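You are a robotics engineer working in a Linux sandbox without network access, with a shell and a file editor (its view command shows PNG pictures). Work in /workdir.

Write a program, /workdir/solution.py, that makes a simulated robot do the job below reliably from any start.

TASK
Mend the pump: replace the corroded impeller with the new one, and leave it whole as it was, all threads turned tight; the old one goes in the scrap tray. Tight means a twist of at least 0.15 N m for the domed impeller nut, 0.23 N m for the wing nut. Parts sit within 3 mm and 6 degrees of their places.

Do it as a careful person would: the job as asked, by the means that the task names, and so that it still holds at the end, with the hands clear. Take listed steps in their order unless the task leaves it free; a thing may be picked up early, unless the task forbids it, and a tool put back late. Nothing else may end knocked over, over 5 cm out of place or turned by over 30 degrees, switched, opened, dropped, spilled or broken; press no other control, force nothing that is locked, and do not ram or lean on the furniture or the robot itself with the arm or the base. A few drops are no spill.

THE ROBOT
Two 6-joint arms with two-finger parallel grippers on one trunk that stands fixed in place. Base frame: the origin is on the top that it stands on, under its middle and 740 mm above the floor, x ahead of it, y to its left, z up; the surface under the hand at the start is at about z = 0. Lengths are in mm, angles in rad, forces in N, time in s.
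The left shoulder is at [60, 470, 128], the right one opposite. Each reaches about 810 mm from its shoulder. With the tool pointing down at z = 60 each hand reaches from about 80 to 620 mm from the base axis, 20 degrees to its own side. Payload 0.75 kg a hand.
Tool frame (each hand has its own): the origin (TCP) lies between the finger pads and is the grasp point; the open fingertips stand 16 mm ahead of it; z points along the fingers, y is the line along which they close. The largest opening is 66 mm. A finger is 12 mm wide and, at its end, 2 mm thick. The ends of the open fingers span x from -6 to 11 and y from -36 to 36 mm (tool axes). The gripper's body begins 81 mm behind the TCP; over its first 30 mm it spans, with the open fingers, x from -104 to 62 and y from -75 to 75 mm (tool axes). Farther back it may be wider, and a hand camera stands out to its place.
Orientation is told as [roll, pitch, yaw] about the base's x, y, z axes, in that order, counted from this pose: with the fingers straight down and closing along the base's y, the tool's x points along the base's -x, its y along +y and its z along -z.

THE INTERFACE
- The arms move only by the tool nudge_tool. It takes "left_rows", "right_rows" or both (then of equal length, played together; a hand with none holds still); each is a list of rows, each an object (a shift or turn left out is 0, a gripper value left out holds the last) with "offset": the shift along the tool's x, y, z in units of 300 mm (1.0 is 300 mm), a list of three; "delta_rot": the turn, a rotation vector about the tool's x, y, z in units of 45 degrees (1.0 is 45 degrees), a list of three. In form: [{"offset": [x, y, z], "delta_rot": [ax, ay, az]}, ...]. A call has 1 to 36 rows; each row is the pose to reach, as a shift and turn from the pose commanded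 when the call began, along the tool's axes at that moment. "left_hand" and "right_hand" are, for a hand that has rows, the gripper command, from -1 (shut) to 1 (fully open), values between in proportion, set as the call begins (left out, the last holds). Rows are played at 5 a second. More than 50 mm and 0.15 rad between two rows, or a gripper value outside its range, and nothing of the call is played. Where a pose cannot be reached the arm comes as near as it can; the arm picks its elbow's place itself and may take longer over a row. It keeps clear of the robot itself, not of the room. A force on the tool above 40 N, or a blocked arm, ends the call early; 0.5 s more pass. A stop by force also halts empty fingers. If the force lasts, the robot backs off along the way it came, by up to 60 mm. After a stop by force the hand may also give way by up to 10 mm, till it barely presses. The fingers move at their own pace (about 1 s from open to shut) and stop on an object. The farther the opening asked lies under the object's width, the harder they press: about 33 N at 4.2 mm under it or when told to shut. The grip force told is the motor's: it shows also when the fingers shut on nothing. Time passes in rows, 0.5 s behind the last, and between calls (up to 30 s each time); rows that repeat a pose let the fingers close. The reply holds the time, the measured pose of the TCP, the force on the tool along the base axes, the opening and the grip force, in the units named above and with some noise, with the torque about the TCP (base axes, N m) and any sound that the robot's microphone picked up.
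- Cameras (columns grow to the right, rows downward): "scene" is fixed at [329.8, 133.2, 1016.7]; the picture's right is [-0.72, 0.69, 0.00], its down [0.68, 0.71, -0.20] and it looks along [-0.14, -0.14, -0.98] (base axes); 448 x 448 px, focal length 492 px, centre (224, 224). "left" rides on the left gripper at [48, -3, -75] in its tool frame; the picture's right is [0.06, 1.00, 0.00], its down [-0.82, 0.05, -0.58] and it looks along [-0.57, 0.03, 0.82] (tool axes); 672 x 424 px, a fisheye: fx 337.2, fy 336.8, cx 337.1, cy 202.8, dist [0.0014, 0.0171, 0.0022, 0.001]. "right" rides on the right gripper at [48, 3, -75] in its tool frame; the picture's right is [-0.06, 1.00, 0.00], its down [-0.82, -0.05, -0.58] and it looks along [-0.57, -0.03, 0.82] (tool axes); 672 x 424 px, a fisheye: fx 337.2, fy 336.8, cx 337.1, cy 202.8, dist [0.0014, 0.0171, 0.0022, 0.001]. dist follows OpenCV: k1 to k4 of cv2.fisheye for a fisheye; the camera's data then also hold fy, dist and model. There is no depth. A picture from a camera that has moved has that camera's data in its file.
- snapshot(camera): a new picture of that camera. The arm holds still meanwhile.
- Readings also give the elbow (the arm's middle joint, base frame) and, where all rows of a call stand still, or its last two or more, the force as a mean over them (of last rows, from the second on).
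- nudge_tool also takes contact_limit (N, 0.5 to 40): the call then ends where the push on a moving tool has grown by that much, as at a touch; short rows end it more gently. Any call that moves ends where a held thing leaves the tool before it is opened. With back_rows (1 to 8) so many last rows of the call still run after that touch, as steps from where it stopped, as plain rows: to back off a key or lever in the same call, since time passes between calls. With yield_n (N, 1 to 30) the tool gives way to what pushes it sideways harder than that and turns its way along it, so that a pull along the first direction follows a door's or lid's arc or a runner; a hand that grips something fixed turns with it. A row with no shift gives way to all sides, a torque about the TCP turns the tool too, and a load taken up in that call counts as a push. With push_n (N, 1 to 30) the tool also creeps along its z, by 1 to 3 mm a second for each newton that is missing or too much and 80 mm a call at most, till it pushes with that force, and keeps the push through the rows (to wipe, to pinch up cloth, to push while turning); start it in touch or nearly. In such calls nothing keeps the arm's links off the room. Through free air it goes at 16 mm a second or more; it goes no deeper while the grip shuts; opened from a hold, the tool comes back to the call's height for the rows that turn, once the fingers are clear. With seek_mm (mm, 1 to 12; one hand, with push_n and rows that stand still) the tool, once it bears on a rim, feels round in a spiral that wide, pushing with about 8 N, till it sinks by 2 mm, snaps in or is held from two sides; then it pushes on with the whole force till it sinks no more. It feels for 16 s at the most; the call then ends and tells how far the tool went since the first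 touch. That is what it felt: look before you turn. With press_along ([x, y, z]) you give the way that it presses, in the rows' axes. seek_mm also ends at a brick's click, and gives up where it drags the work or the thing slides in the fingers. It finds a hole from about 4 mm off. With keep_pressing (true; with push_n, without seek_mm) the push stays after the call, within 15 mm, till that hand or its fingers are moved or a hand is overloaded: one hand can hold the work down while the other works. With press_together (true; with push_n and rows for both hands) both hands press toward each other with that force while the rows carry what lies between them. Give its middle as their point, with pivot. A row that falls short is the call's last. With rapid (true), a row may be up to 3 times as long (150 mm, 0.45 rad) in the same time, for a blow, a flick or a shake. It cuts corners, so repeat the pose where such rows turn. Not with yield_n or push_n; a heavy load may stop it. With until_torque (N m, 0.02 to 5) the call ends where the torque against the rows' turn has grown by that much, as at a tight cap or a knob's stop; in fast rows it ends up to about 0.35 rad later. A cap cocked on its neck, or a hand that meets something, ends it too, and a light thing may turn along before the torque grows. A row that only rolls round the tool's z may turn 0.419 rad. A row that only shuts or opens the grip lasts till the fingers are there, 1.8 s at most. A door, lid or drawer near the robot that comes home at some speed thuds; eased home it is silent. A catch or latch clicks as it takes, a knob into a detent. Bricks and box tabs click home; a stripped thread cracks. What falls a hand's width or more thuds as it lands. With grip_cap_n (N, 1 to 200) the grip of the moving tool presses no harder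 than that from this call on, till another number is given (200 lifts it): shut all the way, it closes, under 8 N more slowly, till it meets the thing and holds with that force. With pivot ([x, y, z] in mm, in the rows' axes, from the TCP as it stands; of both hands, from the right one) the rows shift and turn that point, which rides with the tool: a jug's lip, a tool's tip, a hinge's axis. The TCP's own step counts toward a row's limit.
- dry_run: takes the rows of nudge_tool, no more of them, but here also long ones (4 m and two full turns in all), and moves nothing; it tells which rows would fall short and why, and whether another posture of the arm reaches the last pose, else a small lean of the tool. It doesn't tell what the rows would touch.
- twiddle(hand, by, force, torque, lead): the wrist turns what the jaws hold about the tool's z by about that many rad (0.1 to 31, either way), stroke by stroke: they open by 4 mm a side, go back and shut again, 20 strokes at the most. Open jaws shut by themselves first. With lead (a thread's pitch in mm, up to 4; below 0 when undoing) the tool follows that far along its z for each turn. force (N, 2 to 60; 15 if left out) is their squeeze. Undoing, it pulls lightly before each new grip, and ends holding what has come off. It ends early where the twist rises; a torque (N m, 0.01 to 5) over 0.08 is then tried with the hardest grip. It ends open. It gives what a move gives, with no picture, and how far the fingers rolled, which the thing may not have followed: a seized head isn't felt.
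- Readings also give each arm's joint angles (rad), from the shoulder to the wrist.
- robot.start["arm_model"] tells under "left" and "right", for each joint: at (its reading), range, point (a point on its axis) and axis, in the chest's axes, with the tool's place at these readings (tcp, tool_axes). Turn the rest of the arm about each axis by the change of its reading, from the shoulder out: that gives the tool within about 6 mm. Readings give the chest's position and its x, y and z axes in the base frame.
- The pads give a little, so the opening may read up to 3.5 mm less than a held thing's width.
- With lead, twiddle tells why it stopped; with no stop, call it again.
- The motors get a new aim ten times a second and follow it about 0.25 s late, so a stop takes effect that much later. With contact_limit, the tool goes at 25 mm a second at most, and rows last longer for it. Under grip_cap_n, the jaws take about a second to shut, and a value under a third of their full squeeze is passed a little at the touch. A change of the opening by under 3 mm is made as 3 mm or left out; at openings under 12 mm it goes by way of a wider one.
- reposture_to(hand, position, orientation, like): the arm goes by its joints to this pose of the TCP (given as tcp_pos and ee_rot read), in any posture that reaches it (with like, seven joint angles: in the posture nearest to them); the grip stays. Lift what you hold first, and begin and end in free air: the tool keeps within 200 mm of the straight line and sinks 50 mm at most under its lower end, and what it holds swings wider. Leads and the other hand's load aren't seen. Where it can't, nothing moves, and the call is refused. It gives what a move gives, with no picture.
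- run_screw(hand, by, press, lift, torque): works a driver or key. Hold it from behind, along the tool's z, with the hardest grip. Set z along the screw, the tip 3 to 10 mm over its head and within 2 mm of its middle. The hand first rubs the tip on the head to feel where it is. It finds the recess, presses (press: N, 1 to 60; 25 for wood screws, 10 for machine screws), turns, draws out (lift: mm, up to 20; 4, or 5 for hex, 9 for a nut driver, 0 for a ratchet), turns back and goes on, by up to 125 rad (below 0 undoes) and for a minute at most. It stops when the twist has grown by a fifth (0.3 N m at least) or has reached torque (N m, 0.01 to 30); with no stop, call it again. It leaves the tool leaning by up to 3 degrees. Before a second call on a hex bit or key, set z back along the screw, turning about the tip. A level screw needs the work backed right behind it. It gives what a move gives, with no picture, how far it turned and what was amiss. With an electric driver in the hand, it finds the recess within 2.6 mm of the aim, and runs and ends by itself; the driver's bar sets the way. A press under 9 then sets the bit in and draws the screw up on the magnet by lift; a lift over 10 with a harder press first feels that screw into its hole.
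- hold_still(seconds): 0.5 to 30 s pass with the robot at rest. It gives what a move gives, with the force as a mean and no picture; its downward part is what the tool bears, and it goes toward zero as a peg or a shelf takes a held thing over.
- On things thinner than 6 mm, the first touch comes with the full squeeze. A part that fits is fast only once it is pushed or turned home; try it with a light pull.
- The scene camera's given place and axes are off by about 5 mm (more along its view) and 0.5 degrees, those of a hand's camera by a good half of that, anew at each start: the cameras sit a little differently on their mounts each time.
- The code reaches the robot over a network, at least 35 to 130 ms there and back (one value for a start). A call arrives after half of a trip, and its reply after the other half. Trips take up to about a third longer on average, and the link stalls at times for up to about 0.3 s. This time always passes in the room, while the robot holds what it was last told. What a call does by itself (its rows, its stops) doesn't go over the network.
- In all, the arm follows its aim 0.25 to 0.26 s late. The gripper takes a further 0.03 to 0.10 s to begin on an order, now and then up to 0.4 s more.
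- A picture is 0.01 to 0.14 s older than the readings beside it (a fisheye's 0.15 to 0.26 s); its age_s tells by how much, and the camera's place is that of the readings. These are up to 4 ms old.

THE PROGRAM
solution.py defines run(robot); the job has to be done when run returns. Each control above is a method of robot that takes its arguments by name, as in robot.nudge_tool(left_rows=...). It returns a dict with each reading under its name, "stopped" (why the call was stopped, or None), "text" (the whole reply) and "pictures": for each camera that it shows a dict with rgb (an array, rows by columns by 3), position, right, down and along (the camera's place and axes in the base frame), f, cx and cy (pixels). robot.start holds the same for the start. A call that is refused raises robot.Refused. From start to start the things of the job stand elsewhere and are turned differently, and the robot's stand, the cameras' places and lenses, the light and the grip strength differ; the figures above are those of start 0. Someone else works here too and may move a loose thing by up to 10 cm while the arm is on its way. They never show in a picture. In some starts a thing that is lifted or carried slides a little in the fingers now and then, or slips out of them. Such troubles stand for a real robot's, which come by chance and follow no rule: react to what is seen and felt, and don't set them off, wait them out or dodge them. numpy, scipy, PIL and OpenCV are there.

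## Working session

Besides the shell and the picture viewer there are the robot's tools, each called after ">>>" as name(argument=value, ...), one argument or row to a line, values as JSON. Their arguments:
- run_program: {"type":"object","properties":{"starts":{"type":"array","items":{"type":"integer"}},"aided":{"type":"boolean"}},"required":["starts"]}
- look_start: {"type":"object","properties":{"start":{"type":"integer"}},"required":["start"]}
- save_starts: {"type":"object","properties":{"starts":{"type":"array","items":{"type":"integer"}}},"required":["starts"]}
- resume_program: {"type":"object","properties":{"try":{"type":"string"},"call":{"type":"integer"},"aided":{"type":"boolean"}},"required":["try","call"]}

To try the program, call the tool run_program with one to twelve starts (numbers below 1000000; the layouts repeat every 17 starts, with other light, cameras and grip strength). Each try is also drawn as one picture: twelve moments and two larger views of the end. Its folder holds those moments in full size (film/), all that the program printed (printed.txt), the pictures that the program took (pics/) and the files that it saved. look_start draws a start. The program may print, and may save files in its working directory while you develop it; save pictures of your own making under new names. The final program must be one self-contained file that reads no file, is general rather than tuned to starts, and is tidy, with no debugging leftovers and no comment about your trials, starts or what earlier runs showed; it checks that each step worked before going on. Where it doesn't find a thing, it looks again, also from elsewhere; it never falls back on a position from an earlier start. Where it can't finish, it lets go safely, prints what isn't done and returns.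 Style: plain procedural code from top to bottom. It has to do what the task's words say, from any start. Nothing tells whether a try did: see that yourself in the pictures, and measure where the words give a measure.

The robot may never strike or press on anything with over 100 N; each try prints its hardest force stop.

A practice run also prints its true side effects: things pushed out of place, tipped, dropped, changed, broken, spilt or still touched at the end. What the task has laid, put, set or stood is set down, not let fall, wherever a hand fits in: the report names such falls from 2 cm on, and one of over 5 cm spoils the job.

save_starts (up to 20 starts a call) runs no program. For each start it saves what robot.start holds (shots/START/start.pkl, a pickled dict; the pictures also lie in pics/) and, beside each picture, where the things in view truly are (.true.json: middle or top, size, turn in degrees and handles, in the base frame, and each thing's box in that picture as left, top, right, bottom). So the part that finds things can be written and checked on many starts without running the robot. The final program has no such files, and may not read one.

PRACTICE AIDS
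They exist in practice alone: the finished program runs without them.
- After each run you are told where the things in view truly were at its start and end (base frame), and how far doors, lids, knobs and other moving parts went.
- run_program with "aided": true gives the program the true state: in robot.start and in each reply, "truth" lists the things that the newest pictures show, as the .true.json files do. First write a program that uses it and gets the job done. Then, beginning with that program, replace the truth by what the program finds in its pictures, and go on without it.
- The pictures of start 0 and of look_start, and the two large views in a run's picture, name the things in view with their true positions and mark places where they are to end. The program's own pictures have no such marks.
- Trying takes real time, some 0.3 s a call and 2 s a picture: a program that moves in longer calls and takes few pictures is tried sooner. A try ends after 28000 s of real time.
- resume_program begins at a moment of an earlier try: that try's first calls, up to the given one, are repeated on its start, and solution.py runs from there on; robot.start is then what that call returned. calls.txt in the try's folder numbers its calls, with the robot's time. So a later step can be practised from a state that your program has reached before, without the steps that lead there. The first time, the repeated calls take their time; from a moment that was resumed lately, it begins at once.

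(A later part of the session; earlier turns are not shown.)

```bash
cd /workdir/dev; sed -n 1,480p main.py
```

```text
KEYED_BORE = shape([KEYWAY, BORE], middle=(0, 0, 20))
TRAY = shape([loop(corners(-75, 75, -65, 65), z, 18) for z in (0, 32)] + [loop(corners(-72, 72, -62, 62), z, 18) for z in (4, 32)],
             [prism(corners(*c), 0, 32) for c in ((-75, 75, -65, -62), (-75, 75, 62, 65), (-75, -72, -65, 65), (72, 75, -65, 65))]
             + [prism(corners(-75, 75, -65, 65), -3, 4)], middle=(0, 0, 16))
MARK = np.array([(x, y, 29.8) for x in (-1, 0, 1) for y in (-40, -37, -34)])
PITCH = 1.25
THREAD = 12 * PI
STUD_TOP = 138.0
PAD = 13.5


def bulk(*posts):
    """Points on the flanks and tops of upright posts (x, y, radius, height), to keep clear of."""
    rings = []
    for x, y, r, top in posts:
        rings += [((x, y), r, z) for z in np.linspace(0, top, int(top / 15) + 2)] + [((x, y), s, top) for s in np.arange(r, 0, -12)]
    return np.vstack([arc(c, r, z, int(r / 1.6) + 4)[:, :3] for c, r, z in rings])


def grid(x0, x1, y0, y1, step=10):
    x, y = np.mgrid[x0:x1:step, y0:y1:step]
    return np.dstack([x, y, 0 * x]).astype(float)


MOTOR_BULK = np.vstack([bulk((0, 0, 46, 97), (0, -48, 21, 73), *[(*c, 7, 12) for c in BOLTS]), lozenge(96)[::3, :3], lozenge(85)[::3, :3],
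                        grid(-66, 67, -61, 62, 11).reshape(-1, 3) + [0, 0, 6]]
                       + [line((x, 0, 96), (x, 0, STUD_TOP + 3), 8)[:, :3] for x in (-STUD - 4, 0, STUD + 4)])


def grasp(pinch, ahead=0.0, yaw=0.0, tilt=0.0, deep=0.0):
    """The tool's pose in the frame of a part that it pinches so high above its foot, so far ahead along the tool's x and so much deeper than its pads."""
    return frame([0, 0, pinch], rot([0, 0, yaw]) @ DOWN @ rot([0, tilt, 0])) @ frame([-ahead, 0, deep - PAD])


def holds(pinch, ahead, width, yaws, tilts, cost=0.0, deep=0.0):
    return [SimpleNamespace(T=grasp(pinch, ahead, yaw, tilt, deep), width=width, leeway=2.5, cost=cost + abs(tilt)) for yaw in yaws for tilt in tilts]


def list_things():
    """What is known of each thing: `rests` are the ways it can lie, `tips` the leans from which it rocks upright,
    `period` is the turn after which it looks alike and `faint` the least score of a good fit."""
    def thing(name, seat=None, mounted=True, rests=(frame(),), tips=(0.2,), faint=0.45, **kind):
        return SimpleNamespace(name=name, seat=seat, mounted=mounted, rests=rests, tips=tips, faint=faint,
                               T=None, hand=None, held=None, lost=False, left=0.0, turn=0.0, **kind)
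    any_way, along, across, rolls = np.arange(24) * PI / 12, (0, PI), (-PI / 2, PI / 2), (0, -0.2, 0.2, -0.38, 0.38)
    slight, steep, all_round = (0, -0.2, 0.2, -0.36, 0.36), (-0.5, 0.5, -0.65, 0.65, -0.76, 0.76, -0.89), np.arange(-21, 21) * 0.15
    wing = dict(shape=WING_NUT, colour='brass', area=330, bulk=bulk((0, 0, 17, 22)), room=42, period=PI, threaded=True, pinch=5.5, width=15.7, opening=42,
                holds=holds(5.5, 0, 15.7, along, [0]) + holds(7, 3, 15.7, along, all_round, 3)
                + holds(16, 3, 33, np.add.outer(across, rolls).ravel(), all_round, 5, 2.6) + holds(15, 3, 33, across, all_round, 7, -1),
                rests=[frame(R=rot([a, 0, 0]) @ rot([0, 0, b])) for a, b in [(0, 0)] + [(PI / 2, b) for b in rolls] + [(2.1, 0), (PI, 0)]], tips=(0.15, 0.3, 0.45))
    impeller = dict(shape=IMPELLER, area=2200, bulk=bulk((0, 0, 28, 10), (0, 0, 11, 20)), room=48, period=PI / 3, threaded=False, pinch=17.0, opening=42,
                    holds=holds(17, 3, 22.3, any_way, slight + steep) + holds(5, 3, 55, any_way[::2], PI + np.array(slight + steep), 3),
                    rests=[frame(), frame(R=DOWN)])
    S.wings = [thing('wing nut', (x, 0, 127), **wing) for x, _ in STUDS]
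    S.casing = thing('casing', (0, 0, 96), shape=CASING, colour='blue', area=8000, room=82, period=PI, threaded=False,
                     bulk=bulk((0, 0, 44, 29), (0, 0, 18, 57), (0, 55, 12, 25), *[(*c, 12, 31) for c in STUDS]), pinch=37.5, opening=55,
                     holds=holds(37.5, 2.5, 35.3, across, slight[:3]) + holds(37.5, 2.5, 35.3, along, slight[:3], 0.5) + holds(44, 3, 35.3, any_way[::2], slight + steep, 3))
    S.dome = thing('domed nut', (0, 0, 127), shape=DOMED_NUT, colour='steel', area=380, bulk=bulk((0, 0, 10, 19)), room=42, period=0.1,
                   threaded=True, pinch=6.3, width=18.6, opening=35, faint=0.38, tips=(0.15, 0.3, 0.45),
                   holds=holds(6.3, 0, 18.6, any_way, [0]) + holds(7.5, 3, 18.6, any_way[::2], all_round, 3, 1.0),
                   rests=[frame(R=rot([a, 0, 0])) for a in (0, PI / 2, PI)])
    S.old = thing('corroded impeller', (0, 0, 107), colour='green', faint=0.33, **impeller)
    S.new = thing('new impeller', (0, 0, 107), False, colour='brass', faint=0.4, tips=(0.3, 0.7, 1.0, 1.15, 1.27), **impeller)
    S.tray = thing('scrap tray', None, False, shape=TRAY, colour='red', area=17000, room=110, period=PI,
                   bulk=np.vstack([TRAY.edges[:, :3], bulk((0, 0, 50, 4))]))
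    S.things = [*S.wings, S.casing, S.dome, S.old, S.new, S.tray]
    S.clutter, S.wood, S.main = np.zeros((0, 3)), {}, None


def load(hand):
    return next((part for part in S.things if part.hand == hand), None)


def seat(part, above=0.0):
    return pump_pose() @ frame(np.add(part.seat, [0, 0, above]))


def off_axis(p):
    return norm(p[:2] - pump_pose()[:2, 3])


def where(part):
    """A thing's pose: in a hand, on the pump (a nut has `left` radians to go to its seat) or where it was last seen."""
    if part.hand:
        return tool(part.hand) @ part.held
    return swung(seat(part, np.clip(part.left, 0, THREAD) * PITCH / (2 * PI)), part.turn) if part.mounted else part.T


def pump_shape():
    """The pump as it now stands."""
    pieces = [(MOTOR, frame())]
    if S.casing.mounted:
        pieces += [(CASING, frame(S.casing.seat))] + [(WING_HUB, inv(pump_pose()) @ where(nut)) for nut in S.wings if nut.mounted]
    else:
        pieces += [(FLANGE, frame())] + [(SHAFT, frame())] * (not S.old.mounted and not S.new.mounted)
    return joined(*pieces)


# ---------------------------------------------------------------- seeing

def look_up(pic, image, P):
    """The image's values where the picture shows the points P, and which of them it shows."""
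    C = apply(inv(pic.pose), P)
    uv = project(pic, C)
    shown = in_picture(pic, uv) & (C[:, 2] > 0) & ~hidden(C, np.zeros(3), pic.blocks)
    u, v = np.where(shown[:, None], uv, 0).round().astype(int).T
    return image[v, u], shown


def tints(pic):
    """Red over green, green over blue, and brightness, as logarithms."""
    if pic.tints is None:
        red, green, blue = cv2.split(np.log(cv2.GaussianBlur(pic.rgb.astype(np.float32), (0, 0), 1.2) + 6))
        pic.tints = np.dstack([red - green, green - blue, green])
    return pic.tints


def learn_wood(pics):
    """The bench's tint in each camera, from which all colours are counted."""
    for camera in {pic.hand for pic in pics}:
        samples = [look_up(pic, tints(pic), grid(40, 280, -380, 380).reshape(-1, 3)) for pic in pics if pic.hand == camera]
        S.wood[camera] = np.median(np.vstack([values[shown] for values, shown in samples]), 0)


def coloured(pic, colour):
    red, yellow, light = cv2.split(tints(pic) - S.wood[pic.hand])
    masks = {'blue': red + yellow < -0.6, 'red': (red > 0.1) & (red - yellow > 0.3), 'brass': (yellow > 0.22) & (red < 0.35) | (pic.rgb[..., 0] > 250),
             'green': (red < -0.16) & (yellow > -0.2), 'grey': (red + yellow < -0.14) & (red + yellow > -0.6)}
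    masks['steel'] = masks['grey'] & (light > -0.55)
    return (masks[colour] if colour in masks else ~np.any([*masks.values(), light < -1.4], 0)).astype(np.uint8)


def blobs(pic, colour, area, z):
    """Where patches of this colour and of about this area lie, if they are at the height z."""
    mask = coloured(pic, colour)
    v, u = np.mgrid[0:mask.shape[0]:4, 0:mask.shape[1]:4]
    ground = apply(inv(pic.pose), on_level(pic, np.c_[u.ravel(), v.ravel()] + 1.5, 0))
    mask = mask * cv2.resize(np.uint8(~hidden(ground, np.zeros(3), pic.blocks).reshape(u.shape)), mask.shape[::-1], interpolation=cv2.INTER_NEAREST)
    _, _, stats, middles = cv2.connectedComponentsWithStats(cv2.morphologyEx(mask, cv2.MORPH_CLOSE, np.ones((3, 3))))
    P = on_level(pic, middles, z)
    size = stats[:, 4] * (norm(P - pic.pose[:3, 3], axis=1) / pic.f[0]) ** 2 / area
    return P[(size > 0.3) & (size < 2.2) & (stats[:, 4] > 40) & (np.abs(P[:, 0] - 150) < 400) & (np.abs(P[:, 1]) < 560)]


def fit_near(pic, thing, poses, reach, spread, tries=4):
    """The best fit of a shape near any of these poses, with its own pose in the base frame."""
    fit = search(pic, [inv(pic.pose) @ T for T in poses], thing, reach, spread, tries)
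    fit.pose = pic.pose @ fit.T
    return fit


def middle(thing):
    return apply(where(thing), thing.shape.middle)


def settled(T, thing):
    """The pose T, tipped about the thing's middle into the way that it lies on a flat top, unless it leans on something."""
    if thing is S.dome and abs(T[2, 2]) < 0.98:
        T = T @ upright([0, 0, 0], np.arctan2(-T[2, 0], T[2, 1]))
    ups = [a * rest[2, :3] for rest in thing.rests for a in ([1, 1, 1], [-1, -1, 1])]
    tip = np.cross(max(ups, key=lambda up: up @ T[2, :3]), T[2, :3])
    return T @ twist(np.r_[0, 0, 0, tip], thing.shape.middle) if norm(tip) < 0.12 or in_the_open(thing, T) else T


def in_the_open(thing, T):
    """Whether a thing at T has nothing near it to lean on."""
    return not S.main or cKDTree(obstacles(thing)[:, :2]).query(apply(T, thing.bulk)[:, :2])[0].min() > 8


def lying_at(thing, p, step):
    """All ways in which a thing can lie with its middle at the point p."""
    poses = [swung(rest, a) for rest in thing.rests for a in np.arange(0, thing.period if abs(rest[2, 2]) > 0.9 else 2 * PI, step)]
    return [frame(p - apply(T, thing.shape.middle)) @ T for T in poses]


def see_pump(pic, hints=()):
    """Fit the pump in a hand's picture and learn from it how that arm and the pump stand to each other."""
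    own, blocks = 14 * HANDS.index(pic.hand), pic.blocks
    S.P[own:own + 8, own:own + 8] += 6e-4 ** 2 * np.eye(8)
    thing, slack = pump_shape(), np.array([0.5, 0.5, 0.4, 0.003, 0.003, 0.003])
    expect = lambda x: inv(camera_pose(pic, x)) @ pump_pose(x)
    T, H = foresee(expect, thing.middle)
    spread = H @ S.P @ H.T + np.diag(np.square(2 * slack))
    doubt = np.sqrt(np.diag(spread))
    reach = int(np.clip(3 * doubt[:3].max() * pic.f[0] / norm(apply(T, thing.middle)), 12, 70))
    draws = S.dice.multivariate_normal(np.zeros(6), spread, int(np.clip(2000 * doubt[3:].max() - 20, 0, 90)))
    fit = search(pic, [T, *hints] + [T @ twist(x, thing.middle) for x in draws], thing, reach, spread, 2 + len(draws) // 10)
    miss = untwist(inv(T) @ fit.T, thing.middle)
    if fit.score < 0.45 + 0.001 * len(draws) or fit.count < 60 or miss @ np.linalg.solve(spread, miss) > 40:
        return False
    learn(expect, fit, thing.middle, slack)
    place_camera(pic)
    pic.blocks = blocks
    return True


def marked_side(pics, T):
    """The casing's pose T or its half turn, whichever has the yellow mark in the right place."""
    yellow = []
    poses = T, T @ upright([0, 0, 0], PI)
    for pose in poses:
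        samples = [look_up(pic, tints(pic)[..., 1], apply(pose, MARK)) for pic in pics]
        yellow.append(max([values[shown].mean() for values, shown in samples if shown.any()], default=-0.1))
    return poses[np.argmax(yellow)]


def keyed_side(pic, T):
    """Of the six poses in which the impeller's vanes look alike, the one that puts the keyway where the picture has it."""
    poses = [T @ upright([0, 0, 0], k * PI / 3) for k in range(6 if lean(T) < 0.7 else 1)]
    scores = [refine(pic, inv(pic.pose) @ pose, KEYED_BORE, [0.2] * 3 + [0.005] * 3, (1, 1)).score for pose in poses]
    return poses[np.argmax(scores)] if max(scores) > scores[0] + 0.1 else T


def fit_pump_at(pic, p):
    """The best fit of the pump near the point p, with the camera's own place and tilt still in doubt."""
    thing, spread = pump_shape(), [15, 15, 15, 0.1, 0.1, 0.1]
    fit = fit_near(pic, thing, [upright([*p[:2], 0], a) for a in np.arange(0, PI, 0.2)], 30, spread)
    for size in (1, 0.6, 0.4):
        draws = S.dice.normal(0, size, (40, 6)) * [0, 0, 18, 0.07, 0.07, 0.05]
        poses = [fit.pose @ upright([0, 0, 0], k * PI) @ twist(x, thing.middle) for k, x in enumerate(draws)]
        fit = max(fit, fit_near(pic, thing, poses, 16, spread, 5), key=lambda f: f.merit)
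    return fit


def find_pump(pics):
    """Find the pump in the hands' pictures; whether both hands have seen it."""
    fits = sorted(((fit_pump_at(pic, p), pic) for pic in pics for p in blobs(pic, 'blue', 10000, 105)), key=lambda f: -f[0].merit)
    if not fits or fits[0][0].score < 0.48:
        return False
    S.x[28:31] = *apply(fits[0][0].pose, [0, 0, 110])[:2], heading(fits[0][0].pose)
    seen = [pic for fit, pic in fits if see_pump(pic, [fit.T @ upright([0, 0, 0], PI * round((heading(fit.pose) - S.x[30]) / PI))])]
    for pic in pics:
        place_camera(pic)
    S.x[30] = heading(marked_side(seen, seat(S.casing)))
    return {pic.hand for pic in seen} == set(HANDS)


def shows(pic, colour, P):
    """The share of the points P that have this colour, of those that the picture shows; and those that have not."""
    has, shown = look_up(pic, coloured(pic, colour), P)
    return (has[shown].sum() + 1) / (shown.sum() + 1), P[shown & (has == 0)]


def contrast(pic, thing, T):
    """How much more of the thing's colour the picture has inside its outline at T than in a ring round it."""
    centre = apply(T, thing.shape.middle)
    spokes = apply(T, thing.shape.edges[::3, :3]) - centre
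    ring = arc(O, 1.25 * norm(spokes, axis=1).max(), 0, 30)[:, :3] @ np.linalg.svd([centre - pic.pose[:3, 3]])[2][::-1]
    return shows(pic, thing.colour, centre + 0.7 * spokes)[0] - shows(pic, thing.colour, centre + ring)[0]


def without_others(pic, thing):
    """The picture with the other known things of this colour blocked out."""
    view = SimpleNamespace(**vars(pic))
    for other in S.things:
        if other is not thing and other.colour == thing.colour and not other.lost and not other.hand and where(other) is not None:
            fit = fit_near(pic, other.shape, [where(other)], 15, [4, 4, 3, 0.02, 0.02, 0.1], 1)
            T, margin = (fit.T, 1.0) if fit.score > other.faint and fit.count > 90 else (inv(pic.pose) @ where(other), 4.0)
            view.blocks = view.blocks + [solid(apply(T, other.shape.edges[::3, :3]), margin)]
    return view


def fit_coloured(pic, thing, poses, reach, spread, tries):
    """The best fit of a thing near these poses, scored by its colour too."""
    fit = fit_near(pic, thing.shape, poses, reach, spread, tries)
    bonus = min(0.3 * (contrast(pic, thing, fit.pose) - 0.6), 0.08)
    fit.score, fit.merit = fit.score + bonus, fit.merit + bonus * fit.count
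    return fit


def fit_loose(pic, thing, poses, reach, shift, any_lean):
    """Fit a loose thing near these poses, leaving out what the pump hides; with `any_lean`, however it may lean on its neighbours."""
    view = SimpleNamespace(**vars(pic))
    if off_axis(poses[0][:3, 3]) > 12:
        view.blocks = pic.blocks + moved_solids(inv(pic.pose) @ pump_pose(), pump_shape().solids)
    fits = [fit_coloured(view, thing, list(same_rest), reach, [shift, shift, 3, 0.025, 0.025, 0.1], 5)
            for _, same_rest in groupby(poses, lambda T: T[2, :3].round(2).tolist())]
    flat = fit = max(fits, key=lambda f: f.merit)
    for size in (0.25, 0.5, 0.25, 0.12) if any_lean and not in_the_open(thing, fit.pose) else ():
        draws = S.dice.normal(0, 1, (max(80, len(poses)), 6)) * [2, 2, 4, size, size, size]
        poses = [poses[k % len(poses)] @ twist(x, thing.shape.middle) for k, x in enumerate(draws)]
        fit = max(fit, fit_coloured(view, thing, poses, reach, [5, 5, 5, 0.2, 0.2, 0.2], 10), key=lambda f: f.merit)
        poses = [fit.pose]
    return fit if fit.merit > 1.2 * flat.merit + 2 else flat


def find(thing, pics, ruled_out=(), near=None, within=np.inf):
    """Find a thing on the bench or on top of the pump by its colour and outline, so far at most from the point `near`."""
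    barred = cKDTree(np.vstack([S.clutter[S.clutter[:, 2] > 90], S.robot_bulk[S.robot_bulk[:, 2] < 40]])[:, :2])
    best, most = None, -np.inf
    for pic in pics:
        pic = without_others(pic, thing)
        for top in (0,) if thing.T is None else (0, 100, 112, 126):
            for p in blobs(pic, thing.colour, thing.area, top + thing.shape.middle[2]):
                away = 0 if near is None else norm(p[:2] - near[:2])
                possible = off_axis(p) < 70 if top else off_axis(p) > thing.room and barred.query(p[:2])[0] > 9
                if possible and away < within and sum(norm(p - q) < 20 for q in ruled_out) < 2:
                    fit = fit_loose(pic, thing, lying_at(thing, p, 0.22), int(0.3 * thing.room), 8, False)
                    if fit.score > thing.faint - 0.08 and fit.count > 40 and fit.merit - 0.05 * away > most:
                        best, most = fit, fit.merit - 0.05 * away
    if best:
        thing.T = settled(best.pose, thing)
    return best is not None


def see_loose(pic, thing, wide=False):
    """Fit a thing near where it is thought to lie; with `wide`, whichever way it lies."""
    pic = without_others(pic, thing)
    fit = fit_loose(pic, thing, [thing.T], 24, 4, False)
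    if wide:
        other = fit_loose(pic, thing, lying_at(thing, middle(thing), 0.18), 40, 4, True)
        fit = other if other.merit > fit.merit + 5 or fit.score < thing.faint else fit
    if fit.score < thing.faint or fit.count < 50:
        return False
    thing.T = settled(keyed_side(pic, fit.pose) if thing is S.new else fit.pose, thing)
    if wide and thing is S.casing:
        thing.T = marked_side([pic], thing.T)
    return True


def look(hand):
    """A picture from a hand, which also shows anew how its load sits in the fingers."""
    pic, part = snapshot(hand), load(hand)
    if part:
        slides = [twist(np.array([0, 0, dz, 0, a, 0]), np.array([3, 0, PAD])) for dz in (0, 4, 10) for a in (-0.3, -0.12, 0, 0.12, 0.3)]
        fits = [fit_near(pic, part.shape, [pic.tool @ part.held], 12, [2, 2, 2, 0.02, 0.02, 0.06], 2),
                fit_near(pic, part.shape, [pic.tool @ slide @ part.held for slide in slides], 30, [4, 4, 4, 0.1, 0.1, 0.1], 5)]
        for fit in sorted(fits, key=lambda f: -f.merit - 8 * (f is fits[0])):
            held = inv(pic.tool) @ fit.pose
            if fit.score > part.faint and abs(held[1, 2]) < 0.1 and abs(apply(held, [0, 0, part.pinch])[1]) < 2.5:
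                part.held = inv(pic.tool) @ keyed_side(pic, fit.pose) if part is S.new else held
                break
        pic.blocks += moved_solids(inv(pic.mount) @ part.held, part.shape.solids)
    return pic


# ---------------------------------------------------------------- room to move

def shoulder(hand):
    return apply(S.chest, S.arms[hand].points[1])


def bearing(hand, p):
    d = p[:2] - shoulder(hand)[:2]
    return np.arctan2(d[1], d[0])


def wrist(hand, T):
    return apply(T @ inv(S.arms[hand].tool), S.arms[hand].points[4])


def posture(hand, T):
    """How much of the arm's length a pose of the tool takes, and how far it bends the wrist."""
    arm = S.arms[hand]
    upper, fore = norm(arm.points[2] - arm.points[1]), norm(arm.points[4] - arm.points[2])
    d = wrist(hand, T) - shoulder(hand)
    slope = np.arcsin(d[2] / norm(d)) - np.arccos(np.clip((fore ** 2 + d @ d - upper ** 2) / (2 * fore * norm(d)), -1, 1))
    return norm(d) / (upper + fore), np.arccos(np.r_[d[:2] / norm(d[:2]) * np.cos(slope), np.sin(slope)] @ T[:3, 2])


def robot_bulk():
    """The trunk's foot and leaning mast, and the feet of the arms."""
    mast = [arc((-15 - 0.322 * (z - 137), 0), 22, z, 12)[:, :3] for z in range(137, 480, 15)]
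    feet = [(*shoulder(hand)[:2], r, top) for hand in HANDS for r, top in ((105, 30), (60, 170))]
    return np.vstack([bulk((0, 0, 45, 110), (-5, 0, 30, 140), *feet), *mast])


def map_bench(pics):
    """Note what else stands on the bench: where no picture shows it bare. The wider a thing's foot, the taller it is taken to be."""
    cells = grid(-300, 560, -520, 521)
    taken = np.ones(cells.shape[:2], bool)
    for pic in pics:
        bare, shown = look_up(pic, cv2.erode(coloured(pic, 'bare'), np.ones((5, 5))), cells.reshape(-1, 3))
        taken &= ~(shown & (bare > 0)).reshape(taken.shape)
    S.clutter = np.zeros((0, 3))
    taken &= cKDTree(obstacles()[:, :2]).query(cells[..., :2])[0] > 22
    taken = cv2.morphologyEx(cv2.morphologyEx(np.uint8(taken), cv2.MORPH_OPEN, np.ones((3, 3))), cv2.MORPH_CLOSE, np.ones((7, 7)))
    cells[..., 2] = np.minimum(15 + 19 * cv2.distanceTransform(taken, cv2.DIST_L2, 3), 270)
    S.clutter = cells[taken > 0]


def obstacles(*leave_out, pump=True):
    placed = [apply(where(thing), thing.bulk) for thing in S.things
              if thing not in leave_out and not thing.hand and not thing.lost and (pump or not thing.mounted)]
    return np.vstack([S.robot_bulk, S.clutter, *placed] + ([apply(pump_pose(), MOTOR_BULK)] if pump else []))


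def hand_boxes(opening, between):
    """The hand as boxes (x, y either way and z, each from and to); the fingers leave a gap of `between`."""
    side, inner = opening / 2, max(between / 2, 0)
    return np.array([[-4.5, 10.3, inner, side + 6, 8, 16.3], [-8.5, 12.5, inner, side + 10.5, -3, 8], [-17, 18, inner, side + 20, -28, -3],
                     [-24, 21, 0, side + 31, -78, -28], [-30, 32, 0, 76, -100, -78],
                     [-118, -30, 0, 28, -140, -88], [32, 64, 0, 10, -100, -70], [-35, 35, 0, 35, -230, -100]])


def distances(T, opening, points, between=0.0):
    """How far the nearer points are from the hand at the pose T."""
    x0, x1, y0, y1, z0, z1 = hand_boxes(opening, between).T[..., None]
    x, y, z = apply(inv(T), points[norm(points[:, :2] - T[:2, 3], axis=1) < 220]).T
    return np.sqrt((x - np.clip(x, x0, x1)) ** 2 + (abs(y) - np.clip(abs(y), y0, y1)) ** 2 + (z - np.clip(z, z0, z1)) ** 2).min(0)


def clearance(T, opening, points, between=0.0):
    """The room round the hand at the pose T, with the bench counted in, which the fingertips may all but touch."""
    x0, x1, _, y1, _, z1 = np.vstack([hand_boxes(opening, 0)[3:], [-1.3, 8.5, 0, opening / 2, 0, 16.3]]).T
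    lowest = T[2, 3] + np.minimum(x0 * T[2, 0], x1 * T[2, 0]) - y1 * abs(T[2, 1]) + z1 * T[2, 2]
    return min(distances(T, opening, points, between).min(initial=30), lowest[:-1].min(), 30 * (lowest[-1] > 0.5))


def tall_clutter():
    """The cells of clutter that may belong to something tall."""
    tall = S.clutter[S.clutter[:, 2] > 90, :2]
    return S.clutter[cKDTree(tall).query(S.clutter[:, :2])[0] < 60] if len(tall) else S.clutter[:0]


def level(part=None):
    """The height at which the TCP passes over the pump with this part."""
    return (168 if S.casing.mounted else 160) + PAD + (part.pinch if part else 5)


def upward_wrist(T):
    """Whether the fingers point down, more or less, and close about level."""
    return T[2, 2] < -0.37 and abs(T[2, 1]) < 0.4


def unease(hand, T, opening, points, walls):
    """How badly a pose suits a hand that comes down and in along its fingers; infinite where it cannot be taken."""
    x, y, _ = wrist(hand, T)
    past_the_mast = x < 45 and y * shoulder(hand)[1] < 0
    if past_the_mast or not upward_wrist(T):
        return np.inf
    out = backed(T, 50)
    high = at_height(out, max(level(), out[2, 3])) if T[2, 2] < -0.9 else raised(out, 35)
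    reach, bend = np.array([posture(hand, pose) for pose in (T, high)]).T
    wound = abs(wrap(heading(T) - bearing(hand, T[:3, 3])))
    if reach.max() > 0.975 or wound > 2.75 or bend.max() > 2.12 or bend.min() < 0.3:
        return np.inf
    room = min(clearance(pose, opening, points, opening - 26) for pose in (T, backed(T, 12), backed(T, 25), out, raised(out, 45)))
    crowding = np.count_nonzero(distances(T, opening, walls * [1, 1, 0] + [0, 0, T[2, 3] + 95]) < 15)
    strain = 20 * max(reach.max() - 0.88, 0) + 3 * max(0.7 - bend.min(), 0) + 0.1 * wound + 4 * (1 + T[2, 2]) + 5 * abs(T[2, 1])
    return np.inf if room < 2 else 0.003 * (30 - room) ** 2 + 12 / room + 0.05 * crowding + strain


def home(hand):
    return downward(shoulder(hand) * [1, 0.85, 0] + [250, 0, 320])


def within_reach(hand, T):
    start = home(hand)
    q = solve_arm(hand, start, S.arms[hand].at)
    return q is not None and route(hand, T, 60, start, q) is not None


def clear_way(hand, path, points):
    """Whether the hand and its load keep clear of the points along a path."""
    part, tree = load(hand), cKDTree(points)
    poses = [true_pose(hand, q, S.x)[0] for q in path]
    return all(clearance(T, 66, points) > 5 and (not part or tree.query(apply(T @ part.held, part.bulk))[0].min() > 10) for T in poses)


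def round_pump(part, inner, outer):
    """Stops for a load between a pose over the pump and one beside it. It crosses the pump's edge between the studs
    and on the side away from the trunk, where the bench is open, and goes round from there."""
    pump = pump_pose() @ upright([0, 0, 0], PI * (inv(pump_pose())[1, 3] > 0))
    p, q = ((inv(pump) @ T @ part.held)[:2, 3] for T in (inner, outer))
    first, last = np.clip(np.arctan2(*(p + 0.1 * q)), -0.7, 0.7), np.arctan2(*q)
    angles = np.linspace(first, last, int(np.ceil(abs(last - first) / 0.8 - 0.06)), endpoint=False)
    return [frame(pump[:3, :2] @ ((85 + 0.7 * part.room) * np.array([np.sin(a), np.cos(a)]) - p)) @ inner for a in angles]


def ways(hand, start, goal):
    """Ways up, across and down to the goal, each as the stops before it; the lower and safer ones come first."""
    part = load(hand)
    top = level(part)
    lifted = lambda T, z: at_height(T, max(T[2, 3], z))
    inner, outer = sorted((start, goal), key=lambda T: off_axis(T[:3, 3]))
    if part and off_axis(inner[:3, 3]) < 75 < off_axis(outer[:3, 3]):
        for z in (max(top - 90, outer[2, 3]), top):
            stops = [lifted(inner, top)] + [at_height(T, z if k else top) for k, T in enumerate(round_pump(part, inner, outer))] + [lifted(outer, z)]
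            yield stops if inner is start else stops[::-1]
```

```bash
cd /workdir/dev; sed -n 481,900p main.py
```

```text
    low = [(z, 0) for z in (top - 105, top - 70) if max(start[2, 3], goal[2, 3]) < z + 25]
    for z, outward in low + [(top, 0), (top, 40), (top + 35, 0), (top + 35, 80), (top + 35, 150), (top + 70, 0)]:
        up, over = lifted(start, z), lifted(goal, z)
        yield [up] + [frame((up[:3, 3] + over[:3, 3]) / 2 + [outward, 0, 0], up[:3, :3])] * bool(outward) + [over]


def way_to(hand, goal):
    """A path to the goal that keeps clear of everything; None if there is none."""
    start = tool(hand)
    miss = gap(start, goal)
    if (norm(miss[:2]) < 20 or norm(miss[:3]) < 45) and norm(miss[3:]) < 0.2:
        path = route(hand, goal, 15)
        return path and path + path[-1:] * (len(path) > 1)
    points = obstacles() if S.main else S.robot_bulk
    for stops in ways(hand, start, goal):
        path, at = [S.arms[hand].q], start
        for stop in stops + [goal]:
            leg = route(hand, stop, 35, at, path[-1])
            if leg is None or stop is not stops[0] and stop is not goal and not clear_way(hand, leg[:-1], points):
                break
            path, at = path + (leg + leg[-1:]) * bool(norm(gap(at, stop)) > 1e-6), stop
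        else:
            return path[1:]
    return None


def travel(hand, goal, opening=None):
    """Go to the goal by a clear way; the other hand makes way first."""
    other = HANDS[1 - HANDS.index(hand)]
    if S.main and norm(tool(other)[:3, 3] - home(other)[:3, 3]) > 40 and norm(goal[:3, 3] - home(hand)[:3, 3]) > 1:
        travel(other, home(other))
    path = way_to(hand, goal)
    if not path:
        raise Mishap(f'the {hand} hand finds no clear way to {goal[:3, 3].round()}')
    play(hand, path + path[-1:], opening=None if load(hand) else opening)


def free_spot(part, hands):
    """A piece of bare bench near the pump and away from the edges, in reach of these hands, with room for the part and the gripper.
    The best places are kept for the casing and the domed nut while these have still to come off."""
    points = obstacles(part)
    for first in (S.casing, S.dome) if S.old.mounted else ():
        if first is part:
            break
        if first.mounted:
            points = np.vstack([points, bulk((*free_spot(first, [S.main])[:2], first.room - 20, 30))])
    ground = ConvexHull(np.vstack([S.robot_bulk[S.robot_bulk[:, 2] < 1], apply(pump_pose(), MOTOR_BULK), apply(S.tray.T, S.tray.bulk)])[:, :2])
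    cells = grid(-100, 450, -450, 451).reshape(-1, 3)
    overhang = (cells[:, :2] @ ground.equations[:, :2].T + ground.equations[:, 2]).max(1) + 0.6 * part.room
    spare = cKDTree(points[:, :2]).query(cells[:, :2])[0] - part.room
    head_room = cKDTree(np.vstack([points[points[:, 2] > 80], tall_clutter()])[:, :2]).query(cells[:, :2])[0]
    reach = np.array([norm(cells[:, :2] - shoulder(hand)[:2], axis=1) for hand in hands])
    cost = (norm(cells - pump_pose()[:3, 3], axis=1) / 100 + np.maximum(20 - spare, 0) / 20 + np.maximum(130 - head_room, 0) / 15
            + np.maximum(reach.max(0) - 450, 0) / 30 + np.maximum(220 - reach.min(0), 0) / 30
            + np.maximum(overhang, 0) / 60 + np.maximum(60 - cells[:, 0], 0) / 30)
    cost[(spare < 0) | (head_room < 88) | (reach.max(0) > 600) | (overhang > 100)] = np.inf
    if not np.isfinite(cost).any():
        raise Failed(f'there is no room to set the {part.name} down')
    return cells[cost.argmin()]


# ---------------------------------------------------------------- looking for things

def look_round(hand, p, z, back=0.0):
    """Pictures four ways round from above the point p, as far as the hand can get there."""
    yaws = bearing(hand, np.array(p)) + np.array([-0.75, -0.25, 0.25, 0.75]) * PI
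    if wrap(heading(tool(hand)) - bearing(hand, tool(hand)[:3, 3])) > 0:
        yaws = yaws[::-1]
    for yaw in yaws:
        T = downward([*p[:2], z], yaw) @ frame([back, 0, 0])
        if way_to(hand, T):
            travel(hand, T, 66)
            yield look(hand)


def views(p):
    """Pictures of the bench round the point p from ever more places."""
    hands = sorted(HANDS, key=lambda hand: norm(shoulder(hand)[:2] - p[:2]))
    yield from look_round(hands[0], p, 225, 30)
    for hand in hands:
        yield from look_round(hand, shoulder(hand) * [1, 0.5, 0] + [90, 0, 0], 320)
    yield snapshot('scene')


def inspect(part):
    """Look at a part from close by, to see exactly how it lies."""
    points, walls, p = obstacles(part), tall_clutter(), middle(part)
    screen = moved_solids(pump_pose(), pump_shape().solids) if off_axis(p) > 12 else []
    options = []
    for away, tilt in ((58, 0), (58, 0.5), (58, -0.5), (110, 0), (110, 0.5), (110, -0.5), (170, 0)):
        for hand in HANDS:
            for yaw in np.arange(12) * PI / 6:
                T = backed(downward(p, yaw) @ frame(R=rot([0, tilt, 0])), away)
                cost = unease(hand, T, part.opening, points, walls) + posture(hand, T)[0] + away / 25 + S.dice.random()
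                cost += abs(tilt) + 0.3 * abs(wrap(yaw - heading(tool(hand))))
                if np.isfinite(cost):
                    options.append((cost + 20 * hidden(apply(part.T, part.bulk), (T @ S.arms[hand].mount)[:3, 3], screen).mean(), hand, T))
    for _, hand, T in sorted(options, key=lambda option: option[0])[:12]:
        if within_reach(hand, T) and way_to(hand, T):
            travel(hand, T, part.opening)
            return see_loose(look(hand), part, wide=True)
    return False


def back_on_pump(pic, part):
    """Whether a part that was let go has come to rest on its stud or shaft."""
    heights = (0, 7.7) if part.threaded else (0,)
    turns = np.arange(0, part.period, 0.15) if part.threaded else (0,)
    fit = fit_near(pic, part.shape, [swung(seat(part, z), a) for z in heights for a in turns], 8, [1, 1, 3, 0.02, 0.02, 0.1])
    off = apply(inv(seat(part)) @ fit.pose, [0, 0, 0])
    if fit.score < part.faint + 0.03 or norm(off[:2]) > 2.5 or off[2] > heights[-1] + 6:
        return False
    part.mounted, part.left = True, max(off[2], 0) * 2 * PI / PITCH * part.threaded
    part.turn = (heading(fit.pose) - heading(seat(part))) * part.threaded
    return True


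def seen_seated(part, hand):
    """Look whether a part that the hand has let go sits on its seat, and again from higher up if in doubt."""
    if back_on_pump(look(hand), part):
        return True
    move(hand, raised(tool(hand), 20), 10)
    pic = look(hand)
    see_pump(pic)
    return back_on_pump(pic, part)


def hunt(thing):
    """Find a thing that is not where it was thought to be."""
    thing.lost, ruled_out = True, []
    p = pump_pose()[:3, 3] if thing.T is None else middle(thing)
    near_seat = thing.seat is not None and norm(seat(thing)[:2, 3] - p[:2]) < 15
    for count, pic in enumerate(views(p)):
        if pic.hand and near_seat and see_pump(pic) and back_on_pump(pic, thing):
            break
        if find(thing, [pic], ruled_out, p, 200 if count < 4 else np.inf):
            ruled_out.append(middle(thing))
            if thing is S.tray or inspect(thing):
                break
    else:
        raise Failed(f'the {thing.name} is nowhere to be seen')
    thing.lost = False


def survey():
    """Calibrate the cameras, find the pump, the tray and the new impeller, and map the bench."""
    S.robot_bulk = robot_bulk()
    for hand in HANDS:
        travel(hand, home(hand))
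    pics = [snapshot('scene')]
    for place in ([90, 0, 0], [190, 0, 0]):
        for hand in HANDS:
            for pic in look_round(hand, shoulder(hand) * [1, 0.5, 0] + place, 320):
                S.calibrated[hand] = S.calibrated[hand] or calibrate_mount(pic)
                place_camera(pic)
                pics.append(pic)
            travel(hand, home(hand))
        learn_wood(pics)
        if all(S.calibrated.values()) and find_pump(pics[1:]):
            break
    else:
        raise Failed('the pump was not found')
    S.main = min(HANDS, key=lambda hand: norm(shoulder(hand) - pump_pose()[:3, 3]))
    for thing in (S.tray, S.new):
        thing.lost = not find(thing, pics)
    map_bench(pics)
    if S.tray.lost:
        hunt(S.tray)
    if S.new.lost or not inspect(S.new):
        hunt(S.new)


# ---------------------------------------------------------------- picking and placing

def over_seat(part, T):
    return norm(T[:2, 3] - seat(part)[:2, 3]) < 5


def underside(part, T):
    return apply(T, part.bulk if part is S.casing else part.shape.edges[:, :3])[:, 2].min()


def surroundings(part, T):
    """What the hand has to keep clear of when the part is at T."""
    points = obstacles(part, pump=not over_seat(part, T))
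    return points[points[:, 2] > underside(part, T) + 2]


def askew(part, held):
    """Whether a part sits in the fingers so that it cannot be fitted: too steeply, or a nut off the wrist's axis."""
    if part.threaded:
        return held[2, 2] > -np.cos(0.08) or abs(held[0, 3]) > 2.9 or held[2, 3] > PAD + part.pinch + 7
    return held[2, 2] > -np.cos(0.45)


def spread_for(part, width):
    return min(66, max(part.opening, width + 14))


def targets(part, held, spot):
    """Poses for a part that sits so in the fingers, each with its cost. With no spot, they are on its seat.
    On a spot, upright is best, then a lean from which it rocks upright, then any other way that it can lie."""
    yaws = np.arange(12) * PI / 6
    if spot is None:
        return [] if askew(part, held) else [(0, swung(seat(part), yaw)) for yaw in (yaws if part.threaded else [0])]
    out = []
    for rest in part.rests:
        for tip in {0.0} | {side * tip for tip in (part.tips if rest is part.rests[0] else part.tips[:2]) for side in (-1, 1)}:
            T = rest @ frame(R=rot(tip * held[1, :3]))
            T[:3, 3] -= [*apply(T, part.shape.middle)[:2], underside(part, T)]
            if upward_wrist(T @ inv(held)):
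                out += [(25 * (1 - rest[2, 2]) + 8 * abs(tip), upright(spot, yaw) @ T) for yaw in yaws]
    return sorted(out, key=lambda target: target[0])


def best_target(part, hand, held, width, spot, turned_from, limit=np.inf):
    """Of the part's targets, the one that suits the hand best, with its cost; None if none costs less than the limit."""
    points, walls, best = surroundings(part, seat(part) if spot is None else frame(spot)), tall_clutter(), None
    for cost, T in targets(part, held, spot):
        pose = T @ inv(held)
        if cost < limit:
            cost += unease(hand, pose, spread_for(part, width), points, walls) + 0.1 * abs(wrap(heading(pose) - turned_from))
            if cost < limit and within_reach(hand, pose) and within_reach(hand, backed(pose, 55)):
                limit, best = cost, T
    return best, limit


def rough_holds(part, T):
    """Holds that take a nut by its middle however it lies, only to get it into the open."""
    out = []
    for yaw in np.arange(24) * PI / 12:
        P = apply(upright([0, 0, 0], -yaw) @ T, part.shape.edges[:, :3])
        centre = upright([0, 0, 0], yaw) @ frame([P[:, 0].mean(), (P[:, 1].min() + P[:, 1].max()) / 2, P[:, 2].min()])
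        out += [SimpleNamespace(T=inv(T) @ centre @ grasp(7.5, 3, 0, tilt), width=np.ptp(P[:, 1]), leeway=30, cost=10 + S.dice.random())
                for tilt in np.arange(-5, 7) * 0.15]
    return out


def plan(part, hand, spot, rough=False):
    """The hold that best suits the part both where it is and at its target, with its cost; None if there is none."""
    source, walls = where(part), tall_clutter()
    if abs(underside(part, source)) < 4:
        source = raised(source, -underside(part, source))
    points = surroundings(part, source)
    ways = [(unease(hand, source @ hold.T, spread_for(part, hold.width), points, walls) + hold.cost, hold)
            for hold in (rough_holds(part, source) if rough else part.holds) if spot is not None or not askew(part, inv(hold.T))]
    best, least = None, np.inf
    for cost, hold in sorted(ways, key=lambda way: way[0]):
        pose = source @ hold.T
        if cost < least:
            target, more = best_target(part, hand, inv(hold.T), hold.width, spot, heading(pose), least - cost)
            if target is not None and within_reach(hand, pose) and within_reach(hand, backed(pose, 55)):
                best, least = hold, cost + more
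    return best, least


def target_now(part, spot):
    """The best target for the part as it is now held."""
    return best_target(part, part.hand, part.held, S.now[part.hand + '_width'], spot, heading(tool(part.hand)))[0]


def shut_on(hand, width, under=2.5, over=2.5):
    found = S.arms[hand].grip = relax(hand, 5, opening=0)[hand + '_width']
    if not max(width - under, 6) < found < width + over:
        raise Mishap(f'the fingers closed to {found} mm instead of {width}')


def lose(part, why):
    part.T, part.hand, part.mounted, part.lost = where(part), None, False, True
    raise Mishap(f'the {part.name} {why}')


def check_load(hand):
    """Tell from the opening whether the hand still holds its load as it took it. A wing nut may be left hanging by its wings."""
    part, arm, width = load(hand), S.arms[hand], S.now[hand + '_width']
    if part and width < max(arm.grip - 4, 2):
        if part.shape is not WING_NUT or not 2 < width < 6:
            lose(part, 'has slipped out of the fingers')
        part.held, arm.grip = raised(part.held, 8), width
        raise Mishap(f'the {part.name} hangs by its wings')


def take_over(part, hand, T):
    """Note that the hand now carries the part, which stands at T."""
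    part.hand, part.held, part.mounted, part.lost = hand, inv(tool(hand)) @ T, False, False
    check_load(hand)
    weigh_anew(hand, part)
    look(hand)


def weigh_anew(hand, part):
    """A load changes how far the arm droops and sags."""
    change = 0.008 if part is S.casing else 0.003
    S.arms[hand].doubt[1:5, 0, 0] += change ** 2
    own = 14 * HANDS.index(hand) + 6
    S.P[own:own + 2, own:own + 2] += (change / 4) ** 2 * np.eye(2)


def take(part, hand, hold):
    """Pick a part up or pull it off the pump."""
    for away in (34 if part.mounted else 50, 16):
        T = where(part)
        travel(hand, backed(T @ hold.T, away), spread_for(part, hold.width))
        pic = look(hand)
        if part.mounted:
            see_pump(pic)
        elif not see_loose(pic, part, wide=part.threaded and away > 16):
            part.lost = True
            raise Mishap(f'the {part.name} is not where it was')
        turned = gap(T, where(part))[3:]
        if norm(turned) > 0.5 or part.threaded and norm(turned[:2]) > 0.12:
            raise Mishap(f'the {part.name} lies otherwise than it seemed')
    T = where(part)
    move(hand, T @ hold.T, 6)
    trim(hand, T @ hold.T, 1.0)
    part.lost = not part.mounted
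    shut_on(hand, hold.width, hold.leeway)
    take_over(part, hand, T)
    start = tool(hand)
    if over_seat(part, T):
        move(hand, raised(start, 50 if part is S.casing else 36), 4, free=False)
    else:
        move(hand, raised(backed(start, 40), 5), 12)
    if tool(hand)[2, 3] < start[2, 3] + (38 if part is S.casing else 20):
        raise Mishap('it does not come away')


def urge(hand, start, step):
    """Send the hand up or down by a step, and farther while it neither moves nor feels a force; whether it has moved."""
    z = tool(hand)[2, 3]
    for share in (1, 1.6, 2.2):
        force = move(hand, at_height(start, z + share * step), 2.5, free=False)[hand + '_wrist_force'][2]
        if (tool(hand)[2, 3] - z) / step > 0.33:
            return True
        if force * np.sign(step) < -6.5:
            break
    return False


def press(hand, step):
    """Lower the hand in short steps, so that it never presses hard, until it goes no farther."""
    start = tool(hand)
    for _ in range(14):
        if not urge(hand, start, -step):
            return


def release(part):
    """Let go of a part that stands on something, and draw back."""
    hand = part.hand
    relax(hand, 2)
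    part.T, part.hand = settled(where(part), part), None
    relax(hand, 4, opening=spread_for(part, S.now[hand + '_width']))
    weigh_anew(hand, part)
    move(hand, backed(tool(hand), 32), 10)


def hover(part, T, above):
    held = part.held
    travel(part.hand, raised(T, above) @ inv(held))
    pic = look(part.hand)
    if norm(gap(held, part.held)[3:]) > 0.3:
        raise Mishap(f'the {part.name} has slid in the fingers')
    return pic


def set_down(part, T):
    """Stand the held part at T, by touch, and see that it stands there."""
    hand = part.hand
    hover(part, T, 14)
    move(hand, raised(T, 4) @ inv(part.held), 6)
    press(hand, 4.5)
    if abs(where(part)[2, 3] - T[2, 3]) > 6:
        raise Mishap('it does not come to stand')
    release(part)
    if not see_loose(look(hand), part, wide=T[2, 2] < 0.995):
        hunt(part)


def put_aside(part, hands):
    """Set the held part down on a free piece of bench that these hands can reach."""
    T = target_now(part, free_spot(part, hands))
    if T is None:
        raise Failed(f'the {part.name} cannot be set down')
    bare, taken = shows(hover(part, T, 60), 'bare', bulk((*T[:2, 3], part.room - 12, 0)))
    if bare < 0.7 and len(taken) > 8:
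        S.clutter = np.vstack([S.clutter, taken + [0, 0, 40]])
        raise Mishap('its place on the bench is taken')
    set_down(part, T)


def plan_aside(part, hand, taker, rough):
    """The plan by which this hand can take the part to a free piece of bench that the taker reaches too."""
    try:
        return plan(part, hand, free_spot(part, {hand, taker}), rough)
    except Failed:
        return None, np.inf


def plan_drag(part):
    """The hand, its pose with the shut fingertips on the part's middle, and the shift that best draws the part into the open."""
    p, edges = middle(part), apply(part.T, part.shape.edges[:, :3])
    p[2] = edges[np.argsort(norm(edges[:, :2] - p[:2], axis=1))[:len(edges) // 4], 2].max()
    points, walls = obstacles(part, *[nut for nut in (*S.wings, S.dome) if not nut.mounted]), tall_clutter()
    fences = surroundings(part, part.T)
    fences, spot, shifts = cKDTree(fences[fences[:, 2] < p[2] + 15, :2]), free_spot(part, [S.main]), []
    for shift in arc(O, 70, 0, 24)[:, :3]:
        room = fences.query(p[:2] + np.outer(np.linspace(0, 1, 8), shift[:2]))[0]
        if room.min() > room[0] - 5 and room[-1] > room[0] + 10:
            shifts.append((norm(p + shift - spot) / 40 - np.minimum(room, 70).mean() / 5, shift))
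    poses = [(hand, downward(p, yaw) @ frame(R=rot([0, tilt, 0])) @ frame([-3.5, 0, -16.3]))
             for hand in HANDS for yaw in np.arange(24) * PI / 12 for tilt in np.arange(-5, 6) * 0.2]
    best, least = None, np.inf
    for cost, hand, T in sorted(((unease(hand, T, 0, points, walls), hand, T) for hand, T in poses), key=lambda option: option[0])[:60]:
        for more, shift in shifts:
            if cost + more < least and all(clearance(frame(s * shift) @ T, 0, points) > 2 for s in np.linspace(0, 1, 6)):
                if all(within_reach(hand, pose) for pose in (T, backed(T, 40), frame(shift) @ T)):
                    best, least = (hand, T, shift), cost + more
    if best is None:
        raise Failed(f'no hand can get at the {part.name}')
```

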